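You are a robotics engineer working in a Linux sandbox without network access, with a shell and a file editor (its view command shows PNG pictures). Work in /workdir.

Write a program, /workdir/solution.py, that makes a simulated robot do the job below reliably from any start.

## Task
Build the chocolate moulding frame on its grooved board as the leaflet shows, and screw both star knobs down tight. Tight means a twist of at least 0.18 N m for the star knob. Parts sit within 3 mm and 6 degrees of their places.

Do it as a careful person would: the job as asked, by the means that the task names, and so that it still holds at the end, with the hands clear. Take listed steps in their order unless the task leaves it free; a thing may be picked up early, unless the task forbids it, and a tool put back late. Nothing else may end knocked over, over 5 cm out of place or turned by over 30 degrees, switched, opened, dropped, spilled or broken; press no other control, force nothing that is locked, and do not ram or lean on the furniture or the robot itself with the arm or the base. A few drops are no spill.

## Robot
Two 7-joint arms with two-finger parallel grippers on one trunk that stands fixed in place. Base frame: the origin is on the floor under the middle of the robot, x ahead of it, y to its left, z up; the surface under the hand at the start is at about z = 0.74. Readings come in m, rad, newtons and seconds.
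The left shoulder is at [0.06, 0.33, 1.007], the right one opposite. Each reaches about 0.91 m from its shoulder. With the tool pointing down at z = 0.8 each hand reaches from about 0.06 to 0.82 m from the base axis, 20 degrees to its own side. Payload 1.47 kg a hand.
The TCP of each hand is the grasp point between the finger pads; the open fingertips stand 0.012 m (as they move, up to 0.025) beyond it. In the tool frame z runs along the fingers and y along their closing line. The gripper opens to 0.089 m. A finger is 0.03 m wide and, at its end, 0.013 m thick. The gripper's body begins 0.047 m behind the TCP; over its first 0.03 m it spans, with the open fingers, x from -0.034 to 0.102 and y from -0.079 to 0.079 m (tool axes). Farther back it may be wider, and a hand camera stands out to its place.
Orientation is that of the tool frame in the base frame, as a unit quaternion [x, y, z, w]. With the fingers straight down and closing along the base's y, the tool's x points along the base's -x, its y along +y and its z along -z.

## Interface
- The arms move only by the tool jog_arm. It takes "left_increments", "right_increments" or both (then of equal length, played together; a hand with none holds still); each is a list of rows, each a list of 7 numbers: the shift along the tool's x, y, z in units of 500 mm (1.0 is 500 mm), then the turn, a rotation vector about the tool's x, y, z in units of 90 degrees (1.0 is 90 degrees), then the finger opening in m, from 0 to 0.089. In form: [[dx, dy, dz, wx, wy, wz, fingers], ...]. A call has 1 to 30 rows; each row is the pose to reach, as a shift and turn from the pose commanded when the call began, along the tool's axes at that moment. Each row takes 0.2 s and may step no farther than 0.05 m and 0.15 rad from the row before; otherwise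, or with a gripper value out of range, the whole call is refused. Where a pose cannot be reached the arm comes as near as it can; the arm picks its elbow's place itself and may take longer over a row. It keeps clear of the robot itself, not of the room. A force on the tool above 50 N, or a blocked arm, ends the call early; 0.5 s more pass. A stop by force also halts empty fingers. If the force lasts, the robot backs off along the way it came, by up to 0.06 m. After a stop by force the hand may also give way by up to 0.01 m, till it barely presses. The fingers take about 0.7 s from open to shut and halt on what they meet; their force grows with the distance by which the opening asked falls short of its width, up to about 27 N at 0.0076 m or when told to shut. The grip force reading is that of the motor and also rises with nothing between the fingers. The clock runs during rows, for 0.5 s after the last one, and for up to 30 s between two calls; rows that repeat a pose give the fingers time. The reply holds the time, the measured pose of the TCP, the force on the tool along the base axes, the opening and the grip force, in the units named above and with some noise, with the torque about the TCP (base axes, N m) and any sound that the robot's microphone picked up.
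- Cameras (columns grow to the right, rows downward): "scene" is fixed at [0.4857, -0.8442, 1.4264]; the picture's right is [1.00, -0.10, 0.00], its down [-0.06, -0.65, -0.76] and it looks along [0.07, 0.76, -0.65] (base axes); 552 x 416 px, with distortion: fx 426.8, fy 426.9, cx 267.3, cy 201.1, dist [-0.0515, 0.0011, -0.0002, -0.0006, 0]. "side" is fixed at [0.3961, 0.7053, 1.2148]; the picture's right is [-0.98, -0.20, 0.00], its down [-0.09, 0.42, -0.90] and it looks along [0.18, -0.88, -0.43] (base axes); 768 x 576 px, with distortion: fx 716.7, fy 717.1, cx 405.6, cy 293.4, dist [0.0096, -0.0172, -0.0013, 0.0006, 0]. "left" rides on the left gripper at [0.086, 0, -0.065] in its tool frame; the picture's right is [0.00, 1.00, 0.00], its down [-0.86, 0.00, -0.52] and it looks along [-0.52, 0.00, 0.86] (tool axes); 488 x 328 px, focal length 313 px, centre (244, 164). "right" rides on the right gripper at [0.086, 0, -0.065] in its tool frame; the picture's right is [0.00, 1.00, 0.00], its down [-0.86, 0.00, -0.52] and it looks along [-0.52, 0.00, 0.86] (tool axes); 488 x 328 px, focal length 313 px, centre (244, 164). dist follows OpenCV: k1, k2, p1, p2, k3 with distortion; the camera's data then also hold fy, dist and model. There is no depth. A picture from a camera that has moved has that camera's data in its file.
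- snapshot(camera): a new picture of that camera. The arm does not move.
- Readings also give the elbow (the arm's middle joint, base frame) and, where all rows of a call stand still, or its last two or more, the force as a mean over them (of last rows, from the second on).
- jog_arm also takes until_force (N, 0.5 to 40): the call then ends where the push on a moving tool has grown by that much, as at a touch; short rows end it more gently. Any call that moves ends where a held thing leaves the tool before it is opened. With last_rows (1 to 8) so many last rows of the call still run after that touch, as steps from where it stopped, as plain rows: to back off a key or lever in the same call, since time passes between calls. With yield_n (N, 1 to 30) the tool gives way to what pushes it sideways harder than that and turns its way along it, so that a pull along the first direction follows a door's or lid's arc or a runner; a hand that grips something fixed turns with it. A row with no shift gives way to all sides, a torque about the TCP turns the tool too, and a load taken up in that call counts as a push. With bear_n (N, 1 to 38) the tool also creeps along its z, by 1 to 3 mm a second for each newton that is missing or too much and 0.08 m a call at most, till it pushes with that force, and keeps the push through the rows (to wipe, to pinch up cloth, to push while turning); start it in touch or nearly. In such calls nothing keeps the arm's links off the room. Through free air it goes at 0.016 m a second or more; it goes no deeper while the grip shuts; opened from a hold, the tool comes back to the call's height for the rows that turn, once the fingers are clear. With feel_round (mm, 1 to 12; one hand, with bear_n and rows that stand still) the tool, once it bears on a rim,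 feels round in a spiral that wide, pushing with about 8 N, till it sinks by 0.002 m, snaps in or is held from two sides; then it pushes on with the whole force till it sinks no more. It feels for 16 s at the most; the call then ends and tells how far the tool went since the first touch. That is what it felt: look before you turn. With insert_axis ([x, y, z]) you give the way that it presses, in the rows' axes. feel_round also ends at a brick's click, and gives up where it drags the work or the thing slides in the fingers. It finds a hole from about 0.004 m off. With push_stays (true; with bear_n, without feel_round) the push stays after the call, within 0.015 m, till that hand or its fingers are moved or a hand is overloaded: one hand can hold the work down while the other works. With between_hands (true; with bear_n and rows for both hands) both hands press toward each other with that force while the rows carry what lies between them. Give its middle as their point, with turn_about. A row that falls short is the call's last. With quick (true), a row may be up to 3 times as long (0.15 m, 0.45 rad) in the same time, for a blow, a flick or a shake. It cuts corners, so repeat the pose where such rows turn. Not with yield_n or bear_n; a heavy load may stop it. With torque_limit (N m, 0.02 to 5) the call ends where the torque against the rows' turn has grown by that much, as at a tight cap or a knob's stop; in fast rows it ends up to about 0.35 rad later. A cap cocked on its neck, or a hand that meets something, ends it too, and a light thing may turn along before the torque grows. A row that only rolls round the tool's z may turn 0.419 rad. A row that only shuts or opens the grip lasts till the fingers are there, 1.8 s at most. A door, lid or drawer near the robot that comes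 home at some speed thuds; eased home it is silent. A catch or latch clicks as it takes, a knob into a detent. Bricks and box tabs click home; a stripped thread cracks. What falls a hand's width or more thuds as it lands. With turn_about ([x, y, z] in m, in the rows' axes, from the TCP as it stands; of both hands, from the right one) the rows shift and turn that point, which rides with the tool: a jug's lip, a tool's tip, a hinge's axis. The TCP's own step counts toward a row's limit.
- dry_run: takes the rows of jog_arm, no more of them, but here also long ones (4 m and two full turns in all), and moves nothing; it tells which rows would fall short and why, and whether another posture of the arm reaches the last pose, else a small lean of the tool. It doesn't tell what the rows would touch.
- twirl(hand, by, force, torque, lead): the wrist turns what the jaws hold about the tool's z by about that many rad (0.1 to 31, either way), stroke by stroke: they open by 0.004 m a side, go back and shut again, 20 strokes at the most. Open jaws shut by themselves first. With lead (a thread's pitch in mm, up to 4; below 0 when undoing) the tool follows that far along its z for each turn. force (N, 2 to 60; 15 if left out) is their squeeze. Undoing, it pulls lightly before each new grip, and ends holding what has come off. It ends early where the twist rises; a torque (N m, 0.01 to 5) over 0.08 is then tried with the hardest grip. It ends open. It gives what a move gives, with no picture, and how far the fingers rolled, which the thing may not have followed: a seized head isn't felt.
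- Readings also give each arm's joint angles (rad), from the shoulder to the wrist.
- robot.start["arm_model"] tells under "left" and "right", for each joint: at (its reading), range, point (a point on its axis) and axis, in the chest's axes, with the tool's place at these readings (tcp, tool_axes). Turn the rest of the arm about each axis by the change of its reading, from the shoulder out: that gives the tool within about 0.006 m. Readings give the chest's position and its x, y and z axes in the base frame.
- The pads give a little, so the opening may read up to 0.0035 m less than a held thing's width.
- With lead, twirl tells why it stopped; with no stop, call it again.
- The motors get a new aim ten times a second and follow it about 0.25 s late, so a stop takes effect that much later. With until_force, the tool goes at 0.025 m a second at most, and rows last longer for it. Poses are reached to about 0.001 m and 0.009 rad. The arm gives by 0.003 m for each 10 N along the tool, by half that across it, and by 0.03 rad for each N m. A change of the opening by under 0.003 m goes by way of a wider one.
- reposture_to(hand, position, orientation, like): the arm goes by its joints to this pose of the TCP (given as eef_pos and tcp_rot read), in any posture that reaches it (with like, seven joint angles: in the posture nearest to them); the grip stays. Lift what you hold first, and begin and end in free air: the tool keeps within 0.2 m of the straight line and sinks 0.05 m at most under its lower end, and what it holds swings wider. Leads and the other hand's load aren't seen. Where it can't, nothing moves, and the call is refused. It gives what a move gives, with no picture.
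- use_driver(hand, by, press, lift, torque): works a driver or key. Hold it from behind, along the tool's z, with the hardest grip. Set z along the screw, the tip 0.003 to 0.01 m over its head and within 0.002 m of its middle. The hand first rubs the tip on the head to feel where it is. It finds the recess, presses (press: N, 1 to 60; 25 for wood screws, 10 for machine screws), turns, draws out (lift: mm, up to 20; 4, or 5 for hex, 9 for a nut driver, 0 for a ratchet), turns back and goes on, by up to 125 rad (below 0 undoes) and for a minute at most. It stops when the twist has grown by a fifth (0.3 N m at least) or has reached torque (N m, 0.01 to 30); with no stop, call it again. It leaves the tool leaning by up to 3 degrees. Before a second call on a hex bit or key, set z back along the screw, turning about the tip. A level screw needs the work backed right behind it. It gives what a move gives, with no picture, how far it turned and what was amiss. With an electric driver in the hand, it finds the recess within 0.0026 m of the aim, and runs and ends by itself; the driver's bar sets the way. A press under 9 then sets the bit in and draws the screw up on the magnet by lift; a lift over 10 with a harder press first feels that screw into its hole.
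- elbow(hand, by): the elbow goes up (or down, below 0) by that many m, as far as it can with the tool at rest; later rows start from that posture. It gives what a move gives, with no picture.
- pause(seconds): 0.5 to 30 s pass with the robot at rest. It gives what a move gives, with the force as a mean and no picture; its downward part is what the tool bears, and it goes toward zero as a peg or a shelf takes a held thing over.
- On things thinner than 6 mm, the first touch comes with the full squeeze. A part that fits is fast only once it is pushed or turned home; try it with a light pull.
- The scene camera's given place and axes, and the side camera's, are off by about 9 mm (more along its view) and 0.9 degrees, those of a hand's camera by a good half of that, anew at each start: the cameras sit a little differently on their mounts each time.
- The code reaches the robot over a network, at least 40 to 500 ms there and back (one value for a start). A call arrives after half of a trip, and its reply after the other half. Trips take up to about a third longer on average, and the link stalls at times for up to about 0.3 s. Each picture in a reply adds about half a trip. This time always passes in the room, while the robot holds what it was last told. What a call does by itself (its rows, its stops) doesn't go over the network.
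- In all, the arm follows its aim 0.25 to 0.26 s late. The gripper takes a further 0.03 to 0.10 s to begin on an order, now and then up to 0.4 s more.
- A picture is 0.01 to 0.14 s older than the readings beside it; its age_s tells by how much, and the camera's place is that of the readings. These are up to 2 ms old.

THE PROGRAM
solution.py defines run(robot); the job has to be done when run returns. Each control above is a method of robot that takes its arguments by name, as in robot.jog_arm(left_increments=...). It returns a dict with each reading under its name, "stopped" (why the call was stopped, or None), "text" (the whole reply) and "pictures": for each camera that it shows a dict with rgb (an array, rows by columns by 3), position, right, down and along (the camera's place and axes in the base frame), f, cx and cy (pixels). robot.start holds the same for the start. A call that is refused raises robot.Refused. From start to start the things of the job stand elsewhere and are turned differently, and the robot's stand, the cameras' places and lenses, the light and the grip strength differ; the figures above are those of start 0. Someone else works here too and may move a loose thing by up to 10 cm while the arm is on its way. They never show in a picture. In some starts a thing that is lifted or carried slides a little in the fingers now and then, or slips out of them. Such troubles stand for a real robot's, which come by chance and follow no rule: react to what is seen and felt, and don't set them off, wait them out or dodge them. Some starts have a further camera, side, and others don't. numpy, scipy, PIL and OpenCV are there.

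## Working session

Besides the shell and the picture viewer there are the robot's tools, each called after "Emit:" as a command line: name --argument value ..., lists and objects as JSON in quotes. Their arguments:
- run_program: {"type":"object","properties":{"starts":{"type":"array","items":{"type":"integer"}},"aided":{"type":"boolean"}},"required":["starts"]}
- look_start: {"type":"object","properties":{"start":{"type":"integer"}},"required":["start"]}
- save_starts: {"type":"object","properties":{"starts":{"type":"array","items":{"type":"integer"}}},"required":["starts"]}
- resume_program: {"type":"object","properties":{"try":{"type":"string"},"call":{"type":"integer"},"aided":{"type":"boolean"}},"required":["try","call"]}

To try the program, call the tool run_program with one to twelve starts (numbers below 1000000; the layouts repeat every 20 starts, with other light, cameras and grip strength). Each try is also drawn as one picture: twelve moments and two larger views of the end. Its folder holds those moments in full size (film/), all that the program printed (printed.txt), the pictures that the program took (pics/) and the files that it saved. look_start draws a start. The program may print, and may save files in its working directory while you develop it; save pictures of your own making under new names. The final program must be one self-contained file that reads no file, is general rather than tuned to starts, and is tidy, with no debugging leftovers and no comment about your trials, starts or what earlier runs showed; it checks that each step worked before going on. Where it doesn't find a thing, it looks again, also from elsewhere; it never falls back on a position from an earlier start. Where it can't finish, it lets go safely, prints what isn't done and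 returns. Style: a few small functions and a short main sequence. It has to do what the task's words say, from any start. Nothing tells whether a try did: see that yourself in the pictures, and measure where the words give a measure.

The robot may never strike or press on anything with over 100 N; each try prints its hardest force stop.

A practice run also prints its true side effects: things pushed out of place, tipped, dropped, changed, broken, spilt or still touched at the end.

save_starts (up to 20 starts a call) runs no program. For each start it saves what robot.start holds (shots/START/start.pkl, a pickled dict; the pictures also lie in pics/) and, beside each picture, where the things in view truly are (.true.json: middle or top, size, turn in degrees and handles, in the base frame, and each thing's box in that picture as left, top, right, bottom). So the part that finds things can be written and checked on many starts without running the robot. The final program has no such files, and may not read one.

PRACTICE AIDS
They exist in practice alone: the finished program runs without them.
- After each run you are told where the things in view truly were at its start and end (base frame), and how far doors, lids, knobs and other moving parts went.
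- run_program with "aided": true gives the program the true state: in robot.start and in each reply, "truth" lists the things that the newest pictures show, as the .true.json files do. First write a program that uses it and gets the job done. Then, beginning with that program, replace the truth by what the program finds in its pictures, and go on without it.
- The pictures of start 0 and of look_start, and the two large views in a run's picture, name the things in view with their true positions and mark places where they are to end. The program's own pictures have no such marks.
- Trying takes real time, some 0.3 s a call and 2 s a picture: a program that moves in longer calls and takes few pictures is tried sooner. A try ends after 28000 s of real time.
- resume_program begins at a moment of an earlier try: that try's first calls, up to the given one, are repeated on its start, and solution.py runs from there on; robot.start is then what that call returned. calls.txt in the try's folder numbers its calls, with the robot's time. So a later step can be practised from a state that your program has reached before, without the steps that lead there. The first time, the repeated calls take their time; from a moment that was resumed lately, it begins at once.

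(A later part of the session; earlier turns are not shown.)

```bash
cd /workdir && cat src/c_vision.py
```

```text
# ---------------------------------------------------------------- pictures

def ramp(values, zero, one):
    return np.clip((values - zero) / (one - zero), 0, 1)


def sample(image, pixels):
    pixels = np.clip(pixels, -9, 9999).astype(np.float32)
    return cv2.remap(image, pixels[..., 0], pixels[..., 1], cv2.INTER_LINEAR)


def colour_maps(rgb, arm):
    """How well each pixel fits each material; the blue table gives the white balance and the brightness."""
    logs = np.log(rgb + 2)
    ratios, light = logs[..., :2] - logs[..., 1:], rgb.mean(2)
    blue = (ratios.sum(2) < -0.3) & (light > 40)
    if blue.mean() > 0.15:
        arm.tints.append(np.median(ratios[blue], axis=0) - (-0.35, -0.23))
    tint = np.median(arm.tints, axis=0) if arm.tints else (0, 0)
    shade = light / float(np.median(light[blue] if blue.mean() > 0.15 else light))
    unbleached = ramp(light, 255, 170)
    red, yellow = (ratios[..., k] - float(tint[k]) * unbleached for k in range(2))
    warmth, hue = red + yellow, red - 0.7 * yellow
    pale = ramp(yellow, 0.09, 0.17) * ramp(hue, -0.05, -0.09)
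    return {"table": ramp(warmth, -0.3, -0.45) * ramp(light, 10, 25),
            "wood": ramp(warmth, 0.15, 0.3),
            "board": ramp(warmth, 0.35, 0.5) * ramp(hue, -0.11, -0.07) * ramp(hue, 0.14, 0.08),
            "pale": pale,
            "dark": ramp(warmth, 0.3, 0.45) * ramp(hue, 0.06, 0.12) * ramp(hue, 0.55, 0.4),
            "metal": ramp(abs(warmth + 0.06), 0.3, 0.18) * ramp(shade, 0.8, 1.1) * (1 - pale),
            "black": np.maximum(ramp(abs(warmth), 0.38, 0.25) * ramp(shade, 1.05, 0.8), ramp(shade, 0.33, 0.22))}


class View:
    """A hand camera's picture with the place that it was taken from."""

    def __init__(self, arm, picture, scale=1.0):
        self.arm, self.focal = arm, picture["f"] * scale
        self.centre = np.array([picture["cx"], picture["cy"]]) * scale - 0.5
        self.nominal = arm.tcp @ CAMERA
        self.nominal[:3, :3] = np.transpose([picture["right"], picture["down"], picture["along"]])
        rgb = cv2.resize(picture["rgb"].astype(np.float32), None, fx=scale, fy=scale, interpolation=cv2.INTER_AREA)
        self.rgb = cv2.GaussianBlur(rgb, (0, 0), 0.7)
        self.colours = colour_maps(self.rgb, arm)
        self.sight = np.pad(np.ones(np.subtract(self.rgb.shape[:2], 6), np.float32), 3)
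        self.sight = self.without([apply(arm.tcp, finger) for finger in fingers(arm.gap)]).sight

    @property
    def camera(self):
        return self.nominal @ self.arm.mount

    def project(self, points):
        camera = self.camera
        local = (points - camera[:3, 3]) @ camera[:3, :3]
        return local[..., :2] / np.maximum(local[..., 2:], 0.005) * self.focal + self.centre

    def paint(self, solids, zoom=1):
        """The mask of convex solids, zoom times as fine as the picture."""
        mask = np.zeros(np.multiply(self.sight.shape, zoom), np.uint8)
        for solid in solids:
            corners = np.floor((self.project(solid) + 0.5) * zoom).astype(np.int32)
            cv2.fillConvexPoly(mask, cv2.convexHull(corners), 1)
        return mask

    def without(self, solids):
        """The same view, blind where these solids stand."""
        view = copy.copy(self)
        view.sight = self.sight * cv2.erode(1 - self.paint(solids), np.ones((5, 5)))
        return view


# ---------------------------------------------------------------- fitting shapes to pictures

MOUNT_SLACK = np.array([0.006, 0.006, 0.008, 0.01, 0.01, 0.01])
FREE = np.array([0.02, 0.02, 0.01, 0.1, 0.05, 0.1])
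FLAT = np.array([0.02, 0.02, 0.002, 0.002, 0.002, 0.1])


def visible_lines(thing, view):
    """Points of the outline and marks in sight: model rows, pixels, outward normals, outline flags."""
    kind = thing.kind
    facing = (inv(thing.frame) @ view.camera)[2, 3] > kind.size[2] / 2
    rows = np.vstack([kind.edges, kind.marks]) if facing else kind.edges
    pixels = view.project(apply(thing.frame, rows[:, 0]))
    tangents = unit(view.project(apply(thing.frame, rows[:, 0] + 1e-4 * rows[:, 1])) - pixels)
    normals = tangents[:, ::-1] * (1, -1)
    across = pixels[:, None] + normals[:, None] * np.array([[-2.0], [-0.5], [0.5], [2.0]])
    inside = sample(view.paint(thing.coloured(), 4), across * 4 + 1.5)
    before, after = inside[:, :2].sum(1), inside[:, 2:].sum(1)
    outline = np.arange(len(rows)) < len(kind.edges)
    keep = np.where(outline, (before + after == 2) & (before != after), before + after == 4)
    keep &= sample(view.sight, across).min(1) > 0.9
    normals[outline & (before < after)] *= -1
    return rows[keep], pixels[keep], normals[keep], outline[keep]


def find_edges(thing, view, reach):
    """For each model point in sight, the edge that the picture shows within reach pixels of it."""
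    rows, pixels, normals, outline = visible_lines(thing, view)
    if not len(rows):
        return rows, pixels, normals, outline
    steps = np.arange(-reach - 3, reach + 2.1, 0.5)
    paths = pixels[:, None] + normals[:, None] * steps[:, None]
    rgb, own = sample(view.rgb, paths), sample(view.colours[thing.kind.colour], paths)
    drop = (rgb[:, 4:-6] - rgb[:, 8:-2]) * sample(view.sight, paths)[:, 6:-4, None]
    change = np.linalg.norm(drop, axis=2)
    stands_out = 0.7 if thing.kind.colour in ("pale", "dark") else 1
    beyond = np.where(outline[:, None], 1 - stands_out * own[:, 10:], drop.sum(2) > 0)
    peaks = (change >= cv2.dilate(change, np.ones((1, 5)))) & (change > 7)
    strength = peaks * np.maximum(own[:, :-10], own[:, 2:-8]) * beyond * np.sqrt(change / 12)
    best = np.argmax(strength * (1 - 0.4 * abs(steps[6:-4]) / reach), axis=1)
    return rows, pixels + normals * steps[best + 6, None], normals, strength[np.arange(len(rows)), best] > 0.3


def misfit(thing, views, edges):
    return np.concatenate([((view.project(apply(thing.frame, rows[:, 0])) - pixels) * normals).sum(1)
                           for view, (rows, pixels, normals, _) in zip(views, edges)])


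def confirmed(pairs, tolerance=1.6):
    """For pairs of thing and view: the share of lines, upright or level in the picture, found in their places."""
    hits, upright = [], []
    for thing, view in pairs:
        edge = find_edges(thing, view, int(tolerance) + 1)
        hits.append(edge[3] & (abs(misfit(thing, [view], [edge])) < tolerance))
        upright.append(abs(edge[2][:, 0]) > 0.7)
    hits, upright = np.concatenate(hits), np.concatenate(upright)
    return np.sqrt(np.prod([(hits[group].sum() + 1) / (group.sum() + 2) for group in (upright, ~upright)]))


def agreement(thing, views):
    """From 0 to 1: how much of the thing's outline the pictures confirm, on each of its sides."""
    edges = [find_edges(thing, view, 2) for view in views]
    rows, _, normals, found = map(np.concatenate, zip(*edges))
    hits = found & (abs(misfit(thing, views, edges)) < 2.1)
    axes = np.vstack([np.diff(view.project(apply(thing.frame, edge[0][:, :1] + [(0, 0, 0), (1e-4, 0, 0)])), axis=1)[:, 0]
                      for view, edge in zip(views, edges)])
    left = axes[:, 0] * normals[:, 1] > axes[:, 1] * normals[:, 0]
    lengthwise, end = abs(rows[:, 1, 0]) > 0.7, thing.kind.size[0] / 2 - 0.006
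    sides = (lengthwise & left, lengthwise & ~left,
             ~lengthwise & (rows[:, 0, 0] > end), ~lengthwise & (rows[:, 0, 0] < -end))
    worst = min((hits[side].sum() + 1) / (side.sum() + 2) for side in sides)
    return np.sqrt(worst * hits.sum() / (len(hits) + 5))


def align(thing, views, slack, reaches=(12, 8, 5, 3, 2), arms=()):
    """Move the thing onto its edges in the pictures, and with it the given arms' camera mounts.

    slack tells how far it may be off, along and about its own axes. Gives the agreement.
    """
    start = thing.frame
    slack = np.concatenate([slack] + [MOUNT_SLACK] * len(arms))
    values = np.concatenate([np.zeros(6)] + [np.r_[arm.mount[:3, 3], turn_of(arm.mount)] for arm in arms])

    def errors_at(values):
        thing.frame = start @ pose(values[:3], values[3:6])
        for arm, mount in zip(arms, values[6:].reshape(-1, 6)):
            arm.mount = pose(mount[:3], mount[3:])
        return misfit(thing, views, edges)

    for reach in reaches:
        edges = [find_edges(thing, view, reach) for view in views]
        found = np.concatenate([edge[3] for edge in edges])
        errors = errors_at(values)
        slopes = np.transpose([errors_at(values + 1e-5 * nudge) - errors for nudge in np.eye(len(values))]) / 1e-5
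        change = np.zeros(len(values))
        for scale in np.geomspace(reach, max(reach / 4, 1), 8):
            weighted = slopes.T * found / (2 + 2 * ((errors + slopes @ change) / scale) ** 2) ** 2
            change = -np.linalg.solve(weighted @ slopes + np.diag(slack ** -2.0),
                                      weighted @ errors + values / slack ** 2)
        values = values + change
        errors_at(values)
    thing.score = agreement(thing, views)
    return thing.score


# ---------------------------------------------------------------- finding things

CELL = 0.003
GRID = np.stack(np.meshgrid(np.arange(0.12, 1.0, CELL), np.arange(-0.8, 0.7, CELL), [0.0]), -1)[:, :, 0]


def plan_map(views, colour, height):
    """The share of the views that show a colour at each cell of a level plane; steep views count most."""
    total, weights = 0, 1e-4
    plane = np.array([[CELL, 0, GRID[0, 0, 0]], [0, CELL, GRID[0, 0, 1]], [0, 0, height], [0, 0, 1]])
    for view in views:
        lens = np.array([[view.focal, 0, view.centre[0]], [0, view.focal, view.centre[1]], [0, 0, 1]])
        seen = cv2.warpPerspective(cv2.merge([view.colours[colour], view.sight]), lens @ inv(view.camera)[:3] @ plane,
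                                   GRID.shape[1::-1], flags=cv2.WARP_INVERSE_MAP | cv2.INTER_LINEAR)
        x, y, z = view.camera[:3, 3] - UP * height
        weight = seen[..., 1] / (1 + ((GRID[:1, :, 0] - x) ** 2 + (GRID[:, :1, 1] - y) ** 2) / z ** 2) ** 3
        total, weights = total + weight * seen[..., 0], weights + weight
    return np.float32(total / weights)


def table_top(views):
    """The cells that lie on the table."""
    blue = cv2.erode(np.uint8(plan_map(views, "table", TABLE) > 0.8), np.ones((5, 5)))
    top = np.zeros_like(blue)
    if blue.any():
        cv2.fillConvexPoly(top, cv2.convexHull(cv2.findNonZero(blue)), 1)
    return cv2.dilate(top, np.ones((11, 11))) > 0


def footprint(kind):
    """Points with weights that reward a kind's colour on its top and punish the same colour round it."""
    length, width = kind.size[0] / 2, max(kind.size[1] / 2 - 0.005, 0.001)
    along, across = np.linspace(-1, 1, 16) * (length - 0.006), np.array([-width, 0, width])
    beside = max(kind.size[1:]) / 2 + 0.016
    groups = (block(along, across, [0]), block(along, (-beside, beside), [0]),
              block(np.outer((-1, 1), length + np.array([0.008, 0.014, 0.02])).ravel(), across, [0]))
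    return np.vstack(groups), np.concatenate([np.full(len(g), w / len(g)) for g, w in zip(groups, (1, -0.7, -0.7))])


def candidates(kind, colour, views, heights, region):
    """Rough poses where the pictures show a colour in the kind's shape, best first."""
    points, weights = footprint(kind)
    fits = [np.zeros((1, 5))]
    for height in heights:
        seen = plan_map(views, colour, height)
        cells = np.argwhere((cv2.dilate(seen, np.ones((3, 3))) > 0.6) & region)
        cells = cells[::len(cells) // 6000 + 1]
        for yaw in np.arange(0, np.pi, max(0.014 / kind.size[0], 0.05)) if len(cells) else ():
            offsets = apply(pose(turn=UP * yaw), points)[:, :2] / CELL
            fit = sample(seen, cells[:, None, ::-1] + offsets) @ weights
            places = GRID[tuple(cells.T)] + UP * height
            fits.append(np.c_[fit, places, np.full(len(fit), yaw)][fit > 0.4])
    fits = np.vstack(fits)[1:]
    for _ in range(8):
        if not len(fits):
            break
        best = fits[np.argmax(fits[:, 0])]
        frame = pose(best[1:4], UP * best[4])
        offset = abs(apply(inv(frame), fits[:, 1:4]))
        fits = fits[(offset[:, 0] > kind.size[0] / 2 + 0.01) | (offset[:, 1] > kind.size[1] / 2 + 0.014)]
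        yield frame


def postures(kind):
    """The ways in which a kind can lie, as turns of its frame."""
    if kind is not KNOB:
        return [pose(turn=(k * np.pi / 2, 0, 0)) for k in (0, 1, -1, 2)]
    flat = [pose(turn=(roll, 0, 0)) @ pose(turn=UP * k * np.pi / 9) for roll in (0, np.pi) for k in range(3)]
    return flat + [pose(turn=UP * k * np.pi / 3) @ pose(turn=(1.3, 0, 0)) for k in range(6)]


def plausibility(thing):
    """Things don't sink into the table, mostly rest on it and mostly stand upright."""
    gap = thing.lowest() - TABLE
    return np.interp(gap, (-0.012, -0.004, 0.004, 0.008), (0, 1, 1, 0.92)) * (1 if thing.upright() else 0.92)


def identify(kind, frame, views):
    """The best fit of a kind near a rough pose, whichever way up it lies."""
    def worth(view):
        offset = view.camera[:3, 3] - frame[:3, 3]
        seen = sample(view.sight, view.project(apply(frame, kind.edges[None, ::5, 0]))).mean()
        return seen * unit(offset)[2] ** 2 / np.linalg.norm(offset)

    views = sorted(views, key=worth)[-3:]
    things = [Thing(kind, frame @ turn) for turn in postures(kind)]
    for thing in things:
        thing.frame = raised(thing.frame, max(TABLE - thing.lowest(), 0))
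        thing.score = align(thing, views, kind.slack) * plausibility(thing)
    return max(things, key=lambda thing: thing.score)


def same_place(a, b):
    offset = abs(apply(inv(a.frame), b.frame[:3, 3]))
    parallel = abs(a.frame[:3, 0] @ b.frame[:3, 0]) > 0.95 or a.kind is KNOB
    return (a.kind.colour == b.kind.colour and parallel
            and offset[0] < a.kind.size[0] / 2 and np.hypot(*offset[1:]) < max(a.kind.size[1], 0.011))


def detect(kinds, views):
    """All things of these kinds that the pictures show, best fit first; a short kind also fits part of a long one."""
    heights, region = TABLE + np.array([0.012, 0.026, 0.045, 0.065]), table_top(views)
    fits = [identify(kind, frame, views) for kind in kinds
            for frame in candidates(kind, kind.colour, views, heights, region)]
    things = []
    for thing in sorted(fits, key=lambda thing: -thing.score - 2 * thing.kind.size[0]):
        if thing.score > 0.3 and not any(same_place(other, thing) or same_place(thing, other) for other in things):
            things.append(thing)
    return things
```

```bash
cd /workdir && cat src/d_bench.py src/e_grips.py
```

```text
# ---------------------------------------------------------------- keeping track of the table

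SURE = 0.5
NEAR = np.array([0.002, 0.002, 0.001, 0.005, 0.005, 0.015])


def photo(arm, scale=1.0):
    return View(arm, arm.robot.snapshot(camera=arm.side)["pictures"][arm.side], scale)


def yaw_of(frame):
    return np.arctan2(frame[1, 0], frame[0, 0])


def clutter_near(thing, views):
    """Points at a holder's height wherever the table isn't bare close to a thing."""
    bare = np.max([plan_map([view], "table", TABLE) for view in views], axis=0)
    points = GRID[cv2.dilate(bare, np.ones((3, 3))) < 0.3] + UP * (TABLE + 0.016)
    outside = (abs(apply(inv(thing.frame), points)) - thing.kind.size / 2).max(1)
    return points[(outside > 0.005) & (outside < 0.045)]


class Bench:
    """The arms and what they have seen: the board, its filled seats and the loose parts."""

    def __init__(self, robot):
        self.arms = [Arm(robot, side) for side in ("left", "right")]
        self.board, self.filled, self.loose = None, [], []
        self.overview, self.surveys, self.clutter = [], 0, np.zeros((0, 3))

    def seated(self, seat):
        return Thing(seat.kind, self.board.frame @ pose(seat.place[:3], UP * seat.place[3]))

    def things(self):
        return [self.seated(seat) for seat in self.filled] + self.loose

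    def others(self, thing):
        return [other for other in self.things() if not same_place(thing, other)]

    def on_board(self, thing):
        points = apply(inv(self.board.frame) @ thing.frame, thing.kind.edges[:, 0])
        return ((abs(points[:, :2]) < BOARD.size[:2] / 2).all(1) & (points[:, 2] > 0)).any()

    def obstacles(self, thing):
        """Points on all that a hand at this thing could meet."""
        top = block(np.linspace(*span(0.316), 40), np.linspace(*span(0.2), 26), [0])
        return np.vstack([apply(self.board.frame, np.vstack([top, *STUDS])), self.clutter]
                         + [apply(other.frame, other.kind.edges[:, 0]) for other in self.others(thing)])

    def unhidden(self, thing, views):
        """The views, blind wherever something else may hide the thing."""
        solids = [solid for other in self.others(thing) if other.highest() > thing.highest() - 0.004
                  for solid in other.solids()]
        return [view.without(solids) for view in views]

    def use(self, arm):
        """Send the other arm out of this one's way."""
        for other in self.arms:
            if other is not arm:
                other.travel(other.home)
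        return arm

    def look(self, arm, tcp):
        self.use(arm).opening = OPEN
        arm.travel(tcp)
        return photo(arm)

    def around(self, thing):
        """Two close views of a thing, from both its sides as far as an arm gets there."""
        middle, away = thing.frame[:3, 3], 0.19 + 0.25 * thing.kind.size[0]
        arms = sorted(self.arms, key=lambda arm: np.linalg.norm(arm.shoulder - middle))
        for pitch, arm, side in product((0.4, 0.25, 0.55, 0.1, 0.7, -0.05, 0.85, -0.2), arms, (0, 1, 0.5, 1.5)):
            poses = [viewpoint(middle, away, yaw_of(thing.frame) + (side + 0.5) * np.pi, p) for p in (pitch - 0.7, pitch)]
            if all(map(arm.reaches, poses)) and (side % 1 == 0 or thing.kind is KNOB or pitch < 0):
                return [self.look(arm, tcp) for tcp in poses]
        raise Mishap(f"no camera gets near the {thing.kind.name}")

    def sweep(self):
        """Pictures of the whole table from above, from other places each time."""
        shift = 0.03 * np.sin(2.0 * self.surveys)
        self.surveys += 1
        stops = ((0.42, 0.38), (0.58, 0.38), (0.74, 0.38), (0.74, 0.1), (0.58, 0.1), (0.42, 0.1))
        self.overview = [self.look(arm, viewpoint((x + shift, y * arm.sign + shift, TABLE), 0.42, np.pi, 0))
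                         for arm in self.arms for x, y in stops]

    def calibrate(self, board):
        """Fit the board and the mounts of both cameras to views from all round it."""
        views = []
        for arm in self.arms[::-1]:
            for away, yaw, pitch in ((0.25, 4.0, 0.75), (0.27, 2.9, 0.45), (0.3, 1.57, 0.1), (0.26, 0.2, 0.7)):
                poses = [viewpoint(board.frame[:3, 3] + (0, arm.sign * shift, 0), away, yaw * arm.sign, pitch)
                         for shift in np.arange(0, 0.2, 0.02)]
                views += [self.look(arm, tcp) for tcp in list(filter(arm.reaches, poses))[:1]]
        for arm in self.arms:
            arm.mount = np.eye(4)
        align(board, views, FLAT, (24, 16, 10, 6, 4, 3, 2, 2), self.arms)

    def find_board(self):
        known = [self.board.frame] if self.board else []
        rough = list(candidates(BOARD, "wood", self.overview, [BOARD_TOP], table_top(self.overview)))
        boards = [Thing(BOARD, frame) for frame in known + rough[:3]]
        if not boards:
            raise Mishap("the board is not in sight")
        board = max(boards, key=lambda board: align(board, self.overview, FLAT, (16, 10, 6, 4, 2)))
        ahead = self.board.frame[:3, 0] if self.board else (0, 1, 0)
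        board.frame = max((board.frame @ turn for turn in BOARD.turns), key=lambda frame: frame[:3, 0] @ ahead)
        if not self.board:
            self.calibrate(board)
            if board.score < 0.7:
                raise Mishap("the board doesn't fit its pictures")
        self.board = board

    def survey(self):
        """Find everything anew, and make sure that the uppermost seated parts are still in place."""
        self.sweep()
        self.find_board()
        self.loose = []
        for seat in [seat for seat in self.filled if seat.step == self.filled[-1].step]:
            if not self.holds(seat):
                self.filled.remove(seat)
        seated = [solid for seat in self.filled for solid in self.seated(seat).solids()]
        wanted = [seat.kind for seat in SEATS if seat not in self.filled]
        found = detect(dict.fromkeys(wanted), [view.without(seated) for view in self.overview])
        self.loose = [thing for k, thing in enumerate(found)
                      if sum(better.kind is thing.kind for better in found[:k]) < wanted.count(thing.kind)]

    def refit_board(self, views):
        board = Thing(BOARD, self.board.frame)
        if align(board, self.unhidden(board, views), NEAR, (6, 4, 2, 2)) > 0.4:
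            self.board = board

    def on_stud(self, thing, seat):
        offset = inv(self.seated(seat).frame) @ thing.frame
        return thing.kind is seat.kind is KNOB and offset[2, 2] > 0.98 and np.linalg.norm(offset[:2, 3]) < 0.003

    def sits(self, thing, seat):
        """Whether a fitted thing lies in a seat, well within what the job allows."""
        offset = inv(self.seated(seat).frame) @ thing.frame
        rise = offset[2, 3] + abs(offset[2, 0]) * thing.kind.size[0] / 2
        return (thing.kind is seat.kind and thing.score > 0.45 and offset[2, 2] > 0.995 and -0.004 < rise < 0.0028
                and np.linalg.norm(offset[:2, 3]) < 0.0028 and (seat.kind is KNOB or abs(offset[1, 0]) < 0.07))

    def unmoved(self, view):
        """Whether a picture shows the board and its parts where they were."""
        things = [self.board] + [self.seated(seat) for seat in self.filled]
        return confirmed([(thing, *self.unhidden(thing, [view])) for thing in things], 3) > 0.55

    def holds(self, seat):
        """Look whether a seat holds its part."""
        expected = self.seated(seat)
        views = self.around(expected)
        self.refit_board([view.without(expected.solids()) for view in views])
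        return self.sits(identify(seat.kind, self.seated(seat).frame, self.unhidden(expected, views)), seat)

    def inspect(self, part):
        """A close fit of a loose part, which takes its place in the list."""
        views = self.around(part)
        fit = identify(part.kind, part.frame, self.unhidden(part, views))
        if fit.score < SURE:
            raise Mishap(f"the {part.kind.name} is not where it was seen")
        self.loose[self.loose.index(part)], self.clutter = fit, clutter_near(fit, views)
        return fit

    def next_part(self, seat):
        """What lies astray on the board comes first, else the part nearest to the seat."""
        strays = [thing for thing in self.loose if self.on_board(thing)]
        if strays:
            return self.inspect(max(strays, key=Thing.highest))
        parts = [thing for thing in self.loose if thing.kind is seat.kind]
        if not parts:
            raise Mishap(f"no {seat.kind.name} is in sight")
        return self.inspect(min(parts, key=lambda thing: distance(thing.frame, self.seated(seat).frame)))


# ---------------------------------------------------------------- choosing grips

# hold is the tool's pose in the part's frame. The fingers may come at it leant, and right it as they shut.
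Grip = namedtuple("Grip", "arm hold leant width opening")
QUARTERS = [pose(turn=(k * np.pi / 2, 0, 0)) for k in range(4)]


def upper_side(frame):
    """The quarter turn about its length that points a part's frame most nearly up."""
    return max(QUARTERS, key=lambda turn: (frame @ turn)[2, 2])


def section(kind, side):
    """Width and height where the fingers take a part from this side."""
    return abs(side[:3, :3].T @ (kind.size - UP * kind.lips))[1:]


def hold_on(kind, side, offset, pitch=0.0, lean=0.0):
    """The tool in a part's frame, upright and leant: offset toward the camera's side, pitch raises that side."""
    width, height = section(kind, side)
    above_table = abs(side[:3, 2] @ kind.size) - (width / 2 + 0.016) * abs(lean)
    depth = min(kind.depth, height - 0.002, above_table - 0.002)
    pads = pose(UP * kind.lips / 2) @ side @ pose((-offset, 0, (height - depth) / 2))
    tool = pose(UP * (0.015 * abs(np.sin(pitch)) - depth / 2), (0, pitch, 0)) @ FINGERS_DOWN @ pose(-UP * fingertip(0))
    return pads @ tool, pads @ pose(turn=(lean, 0, 0)) @ tool


def crowding(tcp, opening, points):
    """A cost that grows as the hand comes within 3 mm of the points."""
    x, y, z = apply(inv(tcp), points).T
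    tip, inner = fingertip(opening), opening / 2
    hand = ((span(0.030), (inner, inner + 0.011), tip), (span(0.032), (inner, inner + 0.015), tip - 0.012),
            (span(0.036), (inner, inner + 0.028), -0.012), ((-0.034, 0.11), (-1, 0.079), -0.047))
    room = min(np.max([back - x, x - front, near - abs(y), abs(y) - far, z - end], axis=0).min()
               for (back, front), (near, far), end in hand)
    return 1e5 * max(0.003 - room, 0) ** 2


def seat_pose(arm, hold, target, start):
    """The tool pose that brings a held part to its target with the least turn from start, if any."""
    poses = filter(arm.reaches, (target.frame @ turn @ hold for turn in target.kind.turns))
    return min(poses, key=lambda tcp: abs(arm.angles(tcp)[0] - arm.angles(start)[0]), default=None)


def choose_grip(bench, part, seat, chance):
    """The easiest grip that lifts the part and, where that can be, also serves to seat it."""
    kind, side, target = part.kind, upper_side(part.frame), bench.seated(seat)
    here, there, width = bench.obstacles(part), bench.obstacles(target), section(kind, side)[0]
    best = np.inf, None
    for lean, pitch, (rank, offset), turn, arm in product(
            (0, 0.09, -0.09, 0.18, -0.18, 0.3, -0.3, 0.44, -0.44), (0, 0.15, -0.15, 0.3, -0.3, 0.45, 0.6),
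            enumerate(kind.offsets), kind.turns, bench.arms):
        cost = 0.15 * rank + abs(pitch) + abs(lean) * (3 + 30 * abs(offset)) + chance()
        if cost > best[0]:
            continue
        hold, leant = hold_on(kind, side @ turn, offset, pitch, lean)
        tcp = part.frame @ leant
        if not arm.reaches(tcp):
            continue
        cost += arm.stretch(tcp) + 3 * max((tcp @ CAMERA)[0, 3] - bench.board.frame[0, 3] - 0.22, 0)
        if not part.upright():
            cost += 9 * (offset < 0.02)
        elif kind is seat.kind:
            end = None if kind is KNOB and pitch else seat_pose(arm, hold, target, tcp)
            cost += 4 if end is None else min(0.2 * abs(arm.angles(end)[0] - arm.angles(tcp)[0])
                                              + crowding(end, width + 0.006, there), 4)
        for play in (0.013, 0.007):
            opening = width + play + kind.depth * abs(lean)
            total = cost - 30 * play + 0.4 + crowding(tcp, opening, here)
            if total < best[0]:
                best = total, Grip(arm, hold, leant, width, opening)
    if not best[1]:
        raise Stuck(f"the {kind.name} is out of reach")
    return best[1]


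def righting_grip(bench, knob, chance):
    """A grip on a fallen knob, by its hub or its rim, from which the hand can tip it far toward upright."""
    axis, points, grips = knob.frame[:3, 2], bench.obstacles(knob), []
    flat = axis[2] < -0.8
    width, level = (0.018, -0.007) if flat else (0.034, 0.005)
    yaws = np.arange(0, 6.2, 0.4) if flat else [np.arctan2(-axis[1], -axis[0])]
    for arm, yaw, pitch in product(bench.arms, yaws, (-0.42, -0.25, 0, 0.25, 0.5)):
        tcp = pose(apply(knob.frame, UP * level), UP * yaw) @ pose(turn=(0, pitch, 0)) @ FINGERS_DOWN @ pose(-UP * 0.021)
        if arm.reaches(tcp):
            hold, opening = inv(knob.frame) @ tcp, width + 0.016
            cost = pitch + arm.stretch(tcp) + crowding(tcp, opening, points) + chance()
            grips.append((cost, Grip(arm, hold, hold, width, opening)))
    if not grips:
        raise Stuck("the star knob is out of reach")
    return min(grips, key=lambda option: option[0])[1]


def resting(arm):
    """The tool pose, but for its place, in which the held part lies level; a knob is tipped toward upright."""
    part = arm.held.moved(arm.tcp)
    if part.kind is not KNOB:
        return pose(turn=UP * yaw_of(part.frame)) @ inv(upper_side(part.frame)) @ inv(arm.held.frame)
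    axis = arm.held.frame[:3, 2]
    pitch = (np.arctan2(axis[0], -axis[2]) + 1) % (2 * np.pi) - 1
    return tool_pose((0, 0, 0), arm.angles(arm.tcp)[0]) @ pose(turn=(0, min(pitch, 0.98), 0))


def free_spot(bench, arm):
    """A tool pose that sets the held part down on bare table, near the board."""
    bare = np.uint8(plan_map(bench.overview, "table", TABLE) > 0.7)
    for thing in [bench.board] + bench.things():
        outline = (np.vstack(thing.solids()) - GRID[0, 0])[:, :2] / CELL
        cv2.fillConvexPoly(bare, cv2.convexHull(np.int32(outline)), 0)
    room = cv2.distanceTransform(bare, cv2.DIST_L2, 3) * CELL
    level = resting(arm)
    part = arm.held.moved(level)
    level = pose(-part.frame[:3, 3] * (1, 1, 0) + UP * (TABLE - part.lowest())) @ level
    spine = np.vstack([apply(arm.held.frame, block(np.linspace(*span(part.kind.size[0]), 12), [0], [0])),
                       block([0], [0], (0, -0.04, -0.08))])
    for margin in (0.045, 0.03, 0.018):
        places = GRID[::3, ::3][room[::3, ::3] > margin]
        for place, turn in product(places[np.argsort(np.linalg.norm(places - bench.board.frame[:3, 3], axis=1))],
                                   (0, 0.4, -0.4, 0.8, -0.8, 1.2, -1.2, 1.57, -1.57)):
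            tcp = pose(place, UP * turn) @ level
            if sample(room, (apply(tcp, spine) - GRID[0, 0])[None, :, :2] / CELL).min() > margin and arm.reaches(tcp):
                return tcp
    raise Stuck(f"there is no room to put the {part.kind.name} down")
```

```bash
cd /workdir && cat src/f_main.py; cat dev/log.py; cat dev/sum.sh; cat dev/load.py
```

```text
# ---------------------------------------------------------------- handling

TWIST = 0.3
THREAD_PITCH = 1.25
MEETING = (0.45, 0.0, 0.98)
NUDGES = 0.0012 * np.array([(0, 0, 0), (1, 0, 0), (-1, 0, 0), (0, 1, 0), (0, -1, 0), (2, 0, 0), (-2, 0, 0),
                            (1, 1, 0), (-1, -1, 0), (1, -1, 0), (-1, 1, 0), (0, 2, 0), (0, -2, 0)])


def close_on(part, grip):
    """Feel the way to a part and shut the fingers on it, if they get deep enough."""
    arm, start, goal = grip.arm, grip.arm.tcp, part.frame @ grip.leant
    if not arm.move(goal, step=0.004, until_force=6):
        arm.play([raised(arm.tcp, 0.001)] * 2)
    if distance(arm.tcp, goal) < 0.009:
        arm.grip(0.0)
        if abs(arm.gap - grip.width) < (0.006 if part.kind is KNOB else 0.003):
            arm.held = Thing(part.kind, pose((inv(arm.tcp) @ goal)[:3, 3] * (1, 0, 1)) @ inv(grip.hold))
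            return
        arm.grip(max(grip.opening, arm.gap + 0.006))
    arm.move(start, step=0.008)
    raise Mishap(f"the fingers didn't get hold of the {part.kind.name}")


def grasp(bench, part, grip):
    """Take hold of a part after a last look at it; gives the way out."""
    arm = bench.use(grip.arm)
    arm.opening = grip.opening
    out = unit(np.cross((part.frame @ grip.leant)[:3, 1], np.cross(UP, (part.frame @ grip.leant)[:3, 1])))
    arm.travel(pose(0.05 * out) @ part.frame @ grip.leant)
    view, = bench.unhidden(part, [photo(arm, 0.6)])
    align(part, [view], NEAR, (6, 4, 2))
    if confirmed([(part, view)]) < 0.45:
        raise Mishap(f"the {part.kind.name} has been moved")
    arm.settle(pose(0.022 * out) @ part.frame @ grip.leant)
    close_on(part, grip)
    bench.loose.remove(part)
    return out


def lift(arm, out):
    if not arm.move(pose(0.03 * out) @ arm.tcp, step=0.005, until_force=15):
        arm.release()
        raise Mishap("a part is caught and won't lift")


def fit_in_hand(held, tcp, view):
    """Where a picture shows the held part: as it was unless a slide between the pads fits clearly better."""
    closing = abs(held.frame[1, :3])
    slack = np.r_[0.0005 + 0.005 * (1 - closing), 0.004 + 0.08 * closing]
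    best = held.moved(tcp)
    align(best, [view], np.minimum(slack, [0.001] * 3 + [0.005] * 3), (6, 4, 2))
    best.score = confirmed([(best, view)]) + 0.08
    for along, deeper, pitch in product((0, -0.008, 0.008), (0, 0.005), (0, -0.2, 0.2)):
        if best.score < 0.95:
            fit = held.moved(tcp @ pose((along, 0, deeper + 0.018), (0, pitch, 0)) @ pose(-UP * 0.018))
            align(fit, [view], slack, (10, 6, 4, 2))
            fit.score = confirmed([(fit, view)]) - 0.3 * np.linalg.norm(turn_of(inv(fit.frame) @ tcp @ held.frame))
            best = max(best, fit, key=lambda thing: thing.score)
    return best


def look_in_hand(arm):
    """See how the held part sits in the fingers by now; gives the picture without the part."""
    view = photo(arm, 0.5)
    part = fit_in_hand(arm.held, arm.tcp, view)
    if part.score < 0.45:
        raise Mishap(f"the {part.kind.name} sits askew in the fingers")
    slide = inv(arm.tcp) @ part.frame @ inv(arm.held.frame)
    shift = (apply(slide, UP * 0.018) - UP * 0.018) * (1, 0, 1)
    pitch = turn_of(slide) * (0, 1, 0)
    if np.linalg.norm(shift) > 0.002 or np.linalg.norm(pitch) > 0.025:
        arm.held = arm.held.moved(pose(UP * 0.018 + shift, pitch) @ pose(-UP * 0.018))
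    return view.without(part.solids())


def put_aside(bench, arm):
    goal = free_spot(bench, bench.use(arm))
    arm.travel(raised(goal, 0.03))
    arm.move(raised(goal, -0.004), step=0.003, until_force=6)
    bench.loose.append(arm.held.moved(arm.tcp))
    arm.release()


def lower_in(arm, goal, seat):
    """Lower the held part to its goal; where it catches on an edge, try a little to the side."""
    rest = raised(goal, 0.008 if seat.kind is KNOB else 0)[2, 3]
    for nudge in NUDGES @ (goal @ arm.held.frame)[:3, :3].T:
        aim = pose(nudge) @ goal
        if nudge.any():
            arm.move(raised(aim, arm.tcp[2, 3] - goal[2, 3] + 0.003))
        arm.move(raised(aim, -0.003), step=0.003, until_force=8)
        if arm.tcp[2, 3] < rest + 0.0025:
            return
    if arm.tcp[2, 3] > rest + 0.006:
        raise Mishap(f"the {seat.kind.name} won't go into its place")


def insert(bench, arm, seat):
    """Carry the held part to its seat and lower it in; False if this grip doesn't serve."""
    for height, last in ((0.075, False), (seat.drop + 0.01, False), (seat.drop + 0.007, True)):
        goal = seat_pose(arm, inv(arm.held.frame), bench.seated(seat), arm.tcp)
        if goal is None or (seat.kind is KNOB and goal[2, 2] > -0.995):
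            return False
        if last:
            arm.settle(raised(goal, height))
        else:
            arm.travel(raised(goal, height))
            if not bench.unmoved(look_in_hand(arm)):
                raise Mishap("the board has been moved")
    lower_in(arm, goal, seat)
    return True


def screw_down(arm):
    """Turn the gripped knob until it is tight."""
    arm.held = None
    for _ in range(6):
        reply = arm.read(arm.robot.twirl(hand=arm.side, by=25, lead=THREAD_PITCH, torque=TWIST))
        if reply["stopped"]:
            break
    arm.release()
    if "torque" not in str(reply["stopped"]):
        raise Mishap("the star knob didn't come tight")


def hand_over(bench, giver):
    """Pass the held part to the other hand, which takes it a quarter turn nearer to its top."""
    taker, = (arm for arm in bench.arms if arm is not giver)
    kind, upright = giver.held.kind, giver.held.frame
    facing = inv(upright) @ FINGERS_DOWN
    side = max((quarter @ turn for quarter in QUARTERS for turn in kind.turns),
               key=lambda turn: np.trace(inv(turn) @ facing))
    tilt = pose(MEETING, (-giver.sign * np.pi / 4, 0, 0))
    turn = max(kind.turns[::-1], key=lambda turn: round((tilt @ turn @ inv(side))[1, 2] * taker.sign, 1))
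    giver.travel(pose(MEETING) @ turn @ inv(side) @ inv(upright))
    giver.travel(tilt @ turn @ inv(side) @ inv(upright))
    look_in_hand(giver)
    part = giver.held.moved(giver.tcp)
    taken = side @ inv(turn) @ QUARTERS[giver.sign] @ turn @ kind.turns[1]
    apart = 0.085 - abs(inv(giver.held.frame)[0, 3])
    hold, _ = hold_on(kind, taken, next(offset for offset in kind.offsets + (apart,) if offset >= max(apart, 0.02)))
    width = section(kind, taken)[0]
    taker.opening = width + 0.022
    taker.travel(part.frame @ hold @ pose(-UP * 0.12))
    taker.settle(part.frame @ hold @ pose(-UP * 0.03))
    close_on(part, Grip(taker, hold, hold, width, taker.opening))
    giver.held = None
    giver.grip(giver.gap + 0.02)
    giver.move(giver.tcp @ pose(-UP * 0.1), step=0.015)
    bench.use(taker).travel(pose(MEETING) @ turn @ kind.turns[1] @ inv(taken) @ hold)
    return taker


def carry(bench, arm, seat):
    """Bring the held part into the seat, or else to the table; True if it got to the seat."""
    kind = arm.held.kind
    while kind is not KNOB and arm.held.frame[2, 2] > -0.6:
        arm = hand_over(bench, arm)
    if kind is not seat.kind or any(map(bench.on_board, bench.loose)) or not insert(bench, arm, seat):
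        put_aside(bench, arm)
        return False
    if kind is KNOB:
        screw_down(arm)
    else:
        arm.release()
    return True


def advance(bench, seat, chance):
    """Bring one part to the seat, or one move nearer to it."""
    part = bench.next_part(seat)
    if seat.kind is not KNOB and bench.sits(part, seat):
        bench.loose.remove(part)
        bench.filled.append(seat)
        return
    fallen = part.kind is KNOB and not part.upright()
    grip = righting_grip(bench, part, chance) if fallen else choose_grip(bench, part, seat, chance)
    way_out = grasp(bench, part, grip)
    if bench.on_stud(part, seat):
        screw_down(grip.arm)
    else:
        lift(grip.arm, way_out)
        if not carry(bench, grip.arm, seat):
            return
    if not bench.holds(seat):
        raise Mishap(f"the {seat.kind.name} is not home in its place")
    bench.filled.append(seat)


def free_hands(bench):
    for arm in bench.arms:
        if arm.held:
            put_aside(bench, arm)


def build(bench):
    """Fill the seats in the leaflet's order; after a mishap, free the hands and look at everything anew."""
    random, mishaps, lost = np.random.default_rng(0), [], True
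    for _ in range(80):
        seat = next((seat for seat in SEATS if seat not in bench.filled), None)
        if seat is None:
            return
        if mishaps.count(seat) > 3:
            break
        try:
            if lost:
                free_hands(bench)
                bench.survey()
                lost = False
            else:
                advance(bench, seat, lambda: 0.3 * mishaps.count(seat) * random.random())
        except Mishap as why:
            print(f"{why}; looking again")
            mishaps.append(seat)
            lost = True
    raise Stuck("the tries are used up")


def withdraw(bench):
    """Put down whatever is still held and take the hands clear of the work."""
    for arm in bench.arms:
        try:
            if arm.held:
                put_aside(bench, arm)
            arm.travel(arm.home)
        except (Mishap, Stuck, arm.robot.Refused) as why:
            print(f"The {arm.side} hand stays where it is: {why}.")


def run(robot):
    bench = Bench(robot)
    try:
        for arm in bench.arms:
            arm.unfold()
        build(bench)
        print("The frame is built and both star knobs are tight.")
    except (Mishap, Stuck, robot.Refused) as why:
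        print(f"Stopped: {why}. Not done:", ", ".join(seat.kind.name for seat in SEATS if seat not in bench.filled))
    withdraw(bench)


# ======== dev logging (never part of the final file)
import pickle, time, traceback
_run = run
def run(robot):
    np.set_printoptions(precision=1, suppress=True, linewidth=200)
    G = globals(); S = dict(truth=[], t=0, n=0, calls=0); LOG = []
    KINDS = {k.name: k for k in (CROSS_SLAT, END_SLAT, DIVIDING_RAIL, SIDE_RAIL, CLAMP_BAR, KNOB)}
    def tthing(t):
        if t['name'] == 'grooved board': return Thing(BOARD, pose([*t['centre'][:2], BOARD_TOP], UP*np.radians(t['yaw'])))
        if t['name'] not in KINDS: return None
        return Thing(KINDS[t['name']], pose(t['centre'], UP*np.radians(t['yaw']+(90 if t['name'] == 'clamp bar' else 0)))@pose(turn=(np.radians(t['tilt']), 0, 0)))
    def vs(u):
        m = [x for x in map(tthing, S['truth']) if x and x.kind is u.kind]
        if not m: return ''
        t = min(m, key=lambda t: distance(t.frame, u.frame))
        d = (u.frame[:3, 3]-t.frame[:3, 3])@pose(turn=UP*yaw_of(u.frame))[:3, :3]*1000
        y = (np.degrees(yaw_of(u.frame)-yaw_of(t.frame))+90) % 180-90
        return f"err{d} yaw{y:.1f} tilt{np.degrees(np.arccos(min(u.frame[2,2],1))):.1f}/{np.degrees(np.arccos(min(t.frame[2,2],1))):.1f}"
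    def say(*a): print(f"[{S['t']:.0f}s c{S['calls']} p{S['n']}]", *a)
    _read = Arm.read
    def read(self, reply):
        S['t'] = reply.get('time', 0); S['calls'] += 'text' in reply and reply is not robot.start; S['reply'] = reply
        if reply.get('stopped') and 'as much as was asked' not in reply['stopped']: say('STOP', reply['stopped'][:160])
        if reply.get('sound') or reply.get('sounds') or 'sound' in reply.get('text', '') and reply is not robot.start: say('SOUND', [l for l in reply['text'].split('\n') if 'sound' in l])
        return _read(self, reply)
    Arm.read = read
    CL = open('moves.txt', 'w'); _play = Arm.play
    def play(self, poses, **o):
        try: return _play(self, poses, **o)
        finally:
            e = inv(self.tcp)@poses[-1]; r = S['reply']
            if o.get('until_force') and 'lower_in' in [f.name for f in traceback.extract_stack()]: S.setdefault('li', []).append(round(float(self.tcp[2, 3]-poses[-1][2, 3])*1000-3, 1))
            print(S['calls'], self.side[0], len(poses), '/'.join(f.name for f in traceback.extract_stack()[-5:-1]), np.round(self.tcp[:3, 3]*1000).astype(int), 'err %.1f %.3f' % (np.linalg.norm(e[:3, 3])*1000, np.linalg.norm(turn_of(e))),
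                  'tw %.2f st %.3f' % (self.angles(self.tcp)[0]-self.heading(self.tcp), self.stretch(self.tcp)), [round(j, 2) for j in r[self.side+'_joint angles']], r[self.side+'_wrist_force'], 'gap %.1f' % (self.gap*1000), o or '', (r['stopped'] or '')[:70], file=CL, flush=True)
    Arm.play = play
    def photo_(arm, scale=1.0):
        r = robot.snapshot(camera=arm.side); S['truth'] = r.get('truth') or []; S['n'] += 1; S['calls'] += 1
        p = r['pictures'][arm.side]
        LOG.append(dict(side=arm.side, call=S['calls'], pic={k: v for k, v in p.items() if k != 'rgb'}, rgb=cv2.imencode('.png', p['rgb'])[1], tcp=arm.tcp, gap=arm.gap, mount=arm.mount, truth=S['truth'], scale=scale,
                        held=(arm.held.kind.name, arm.held.frame) if arm.held else None, why=[f.name for f in traceback.extract_stack()[-9:-1]]))
        return View(arm, p, scale)
    G['photo'] = photo_
    def wrap(owner, name, after):
        f = getattr(owner, name) if owner else G[name]
        def g(*a, **k):
            r = f(*a, **k); after(r, *a); return r
        if owner: setattr(owner, name, g)
        else: G[name] = g
    def surveyed(r, b):
        say('survey board', round(b.board.score, 2), vs(b.board), [np.r_[a.mount[:3, 3], turn_of(a.mount)]*1000 for a in b.arms])
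        print('     ', '; '.join(f"{t.kind.name} {t.score:.2f} {np.round(t.frame[:3,3]*1000).astype(int)}{'' if t.upright() else ' LYING'}" for t in b.loose))
    wrap(Bench, 'survey', surveyed)
    wrap(Bench, 'inspect', lambda r, b, p: say('inspect', r.kind.name, round(r.score, 2), vs(r)))
    wrap(Bench, 'refit_board', lambda r, b, v: say('  board', round(b.board.score, 2), vs(b.board)))
    def sat(r, b, t, seat):
        if distance(t.frame, b.seated(seat).frame) < 0.03: say('  sits', r, round(t.score, 2), (inv(b.seated(seat).frame)@t.frame)[:3, 3]*1000, vs(t), '| seat', vs(b.seated(seat)))
    wrap(Bench, 'sits', sat)
    wrap(None, 'choose_grip', lambda g, b, p, s, c: say('  grip', g.arm.side, 'hold', inv(g.hold)[:3, 3]*1000, 'pitch %.2f lean %.2f open %.0f' % (np.arccos(min(abs(g.hold[2, 2]), 1)), np.linalg.norm(turn_of(inv(g.hold)@g.leant)), g.opening*1000)))
    _conf = confirmed
    def conf(pairs, *a):
        r = _conf(pairs, *a); things = pairs[0]; who = traceback.extract_stack()[-2].name
        if who == 'grasp': say('  hover', round(r, 2), vs(things[0]))
        elif who == 'fit_in_hand': S.setdefault('ih', []).append(round(float(r), 2))
        else: S.setdefault('bu', []).append(round(float(r), 2))
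        return r
    G['confirmed'] = conf
    _lih = look_in_hand
    def lih(arm):
        before = arm.held.frame; S['ih'] = []
        try: return _lih(arm)
        finally:
            d = arm.held.frame@inv(before)
            say('  in hand', S['ih'][0], max(S['ih']), 'moved', (arm.held.frame-before)[:3, 3]*1000, 'pitch %.1f' % np.degrees(turn_of(d)[1]), vs(arm.held.moved(arm.tcp)))
    G['look_in_hand'] = lih
    def bu(r, *a): say('  board seen', S.pop('bu', None)) if not r or min(S.get('bu', [1])) < 0.7 else S.pop('bu', None)
    wrap(Bench, 'unmoved', bu)
    wrap(None, 'close_on', lambda r, p, g: say('  shut gap %.1f off' % (g.arm.gap*1000), (inv(p.frame@g.leant)@g.arm.tcp)[:3, 3]*1000))
    wrap(Arm, 'unfold', lambda r, a: say('  unfold', a.side, np.round(a.joints, 2).tolist()) if S['t'] > 20 else 0)
    wrap(None, 'insert', lambda r, b, arm, seat: say('  inserted', r, 'part at', (inv(b.seated(seat).frame)@arm.tcp@arm.held.frame)[:3, 3]*1000, S.pop('li', None)) if arm.held else 0)
    wrap(None, 'put_aside', lambda r, b, arm: say('  put aside', b.loose[-1].frame[:3, 3]*1000))
    wrap(None, 'hand_over', lambda r, b, arm: say('  handed over to', r.side, S['reply'][r.side+'_joint angles']))
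    _tw = robot.twirl
    class R:
        def __getattr__(s, n): return getattr(robot, n)
        def twirl(s, **k):
            r = _tw(**k); say('  twirl', k.get('by'), r['stopped'], [l for l in r['text'].split('\n') if 'roll' in l or 'turn' in l][:2], 'z %.1f' % (r[k['hand']+'_eef_pos'][2]*1000)); return r
    t0 = time.time()
    try: (EXPERIMENT if 'EXPERIMENT' in G else _run)(R())
    except Exception: traceback.print_exc(file=__import__('sys').stdout)
    say('end, real', round(time.time()-t0), 'cpu', round(time.process_time()))
    pickle.dump(LOG, open('log.pkl', 'wb'))
    print(' '*1500)
for d in runs/$1_start*; do echo "== $d $(grep -c . $d/printed.txt) lines"; grep "looking again\|STOP\|SOUND\|put aside\|unfold\|Stopped\|built\|Traceback\|Error\|handed\|stays\|end, real" $d/printed.txt | grep -v "rose to the torque" | cut -c1-${2:-130}; done
import pickle,glob,time,sys
for f in sorted(glob.glob('/workdir/src/*.py')): exec(compile(open(f).read(),f,'exec'))
np.set_printoptions(precision=2,suppress=True,linewidth=200)
class FakeArm:
    def __init__(s,side): s.side=side; s.mount=np.eye(4); s.gap=0.089; s.tints=[]
KINDS={k.name:k for k in (CROSS_SLAT,END_SLAT,DIVIDING_RAIL,SIDE_RAIL,CLAMP_BAR,KNOB)}
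DATA=['007_start1','007_start17','007_start3','007_start13','006_start4','006_start15']
def truth_thing(t):
    if t['name']=='grooved board': return Thing(BOARD,pose([*t['centre'][:2],BOARD_TOP],UP*np.radians(t['yaw'])))
    if t['name'] not in KINDS: return None
    return Thing(KINDS[t['name']],pose(t['centre'],UP*np.radians(t['yaw']+(90 if t['name']=='clamp bar' else 0)))@pose(turn=(np.radians(t['tilt']),0,0)))
def load(r):
    log,truth=pickle.load(open(f'/workdir/runs/{r}/log.pkl','rb'))
    arms={s:FakeArm(s) for s in('left','right')}; views=[]
    for side,p,tcp,gap in log:
        arms[side].gap=gap; arms[side].tcp=tcp; views.append(View(arms[side],p))
    th=[x for x in map(truth_thing,truth) if x]
    return arms,views,[t for t in th if t.kind is BOARD][0],[t for t in th if t.kind is not BOARD]
PAL=dict(table=(200,80,0),board=(0,110,255),pale=(0,255,255),dark=(0,0,200),metal=(255,255,255),black=(0,200,0))
def classes(v):
    return np.clip(sum(v.colours[c][...,None]*np.array(PAL[c]) for c in PAL)*(0.4+0.6*v.sight[...,None]),0,255).astype(np.uint8)
def overlay(v,things,S=1):
    im=cv2.resize(v.rgb[...,::-1].astype(np.uint8),None,fx=S,fy=S,interpolation=cv2.INTER_CUBIC)
    for t in things:
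        rows,px,n,ok=find_edges(t,v,2)
        if not len(rows): continue
        q=v.project(apply(t.frame,rows[:,0])); e=abs(((q-px)*n).sum(1))
        for p,o in zip(q,ok&(e<1.3)):
            cv2.circle(im,tuple(np.round((p+0.5)*S-0.5).astype(int).tolist()),S//2,(0,255,0) if o else (255,0,255),-1)
    return im
def sheet(ims,cols,out='/workdir/pics/m1.png'):
    ims=list(ims)+[np.zeros_like(ims[0])]*(-len(ims)%cols)
    cv2.imwrite(out,np.vstack([np.hstack(ims[i:i+cols]) for i in range(0,len(ims),cols)]))
def diff(t,u):
    d=inv(u.frame)@t.frame
    if d[0,0]<0 and t.kind is not KNOB: d=d@pose(turn=UP*np.pi)
    return np.r_[d[:3,3]*1000,np.degrees(turn_of(d))]
class Lazy:
    def __init__(s,L,arms): s.L,s.arms,s.c=L,arms,{}
    def __len__(s): return len(s.L)
    def __iter__(s): return (s[i] for i in range(len(s)))
    def __getitem__(s,i):
        if isinstance(i,slice): return [s[k] for k in range(len(s))[i]]
        i%=len(s)
        if i not in s.c:
            e=s.L[i]; a=s.arms[e['side']]; a.gap=e['gap']; a.tcp=e['tcp']; p=dict(e['pic'],rgb=cv2.imdecode(e['rgb'],1))
            v=View(a,p,e['scale']); v.e=e; v.pic=p; v.truth=[x for x in map(truth_thing,e['truth']) if x]; s.c[i]=v
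            if len(s.c)>30: s.c.pop(next(iter(s.c)))
        return s.c[i]
def loadlog(r):
    L=pickle.load(open((glob.glob(f'/workdir/runs/{r}/log.pkl')+glob.glob(f'/workdir/runs/{r}*/log.pkl'))[0],'rb'))
    arms={s:FakeArm(s) for s in('left','right')}; V=Lazy(L,arms)
    for e in L: arms[e['side']].mount=e['mount']
    V[:min(12,len(L))]
    return arms,V
def aimed(v,kind=None):
    c=v.camera
    return min([t for t in v.truth if t.kind is not BOARD and kind in (None,t.kind)],key=lambda t:np.linalg.norm(np.cross(t.frame[:3,3]-c[:3,3],c[:3,2])))
```

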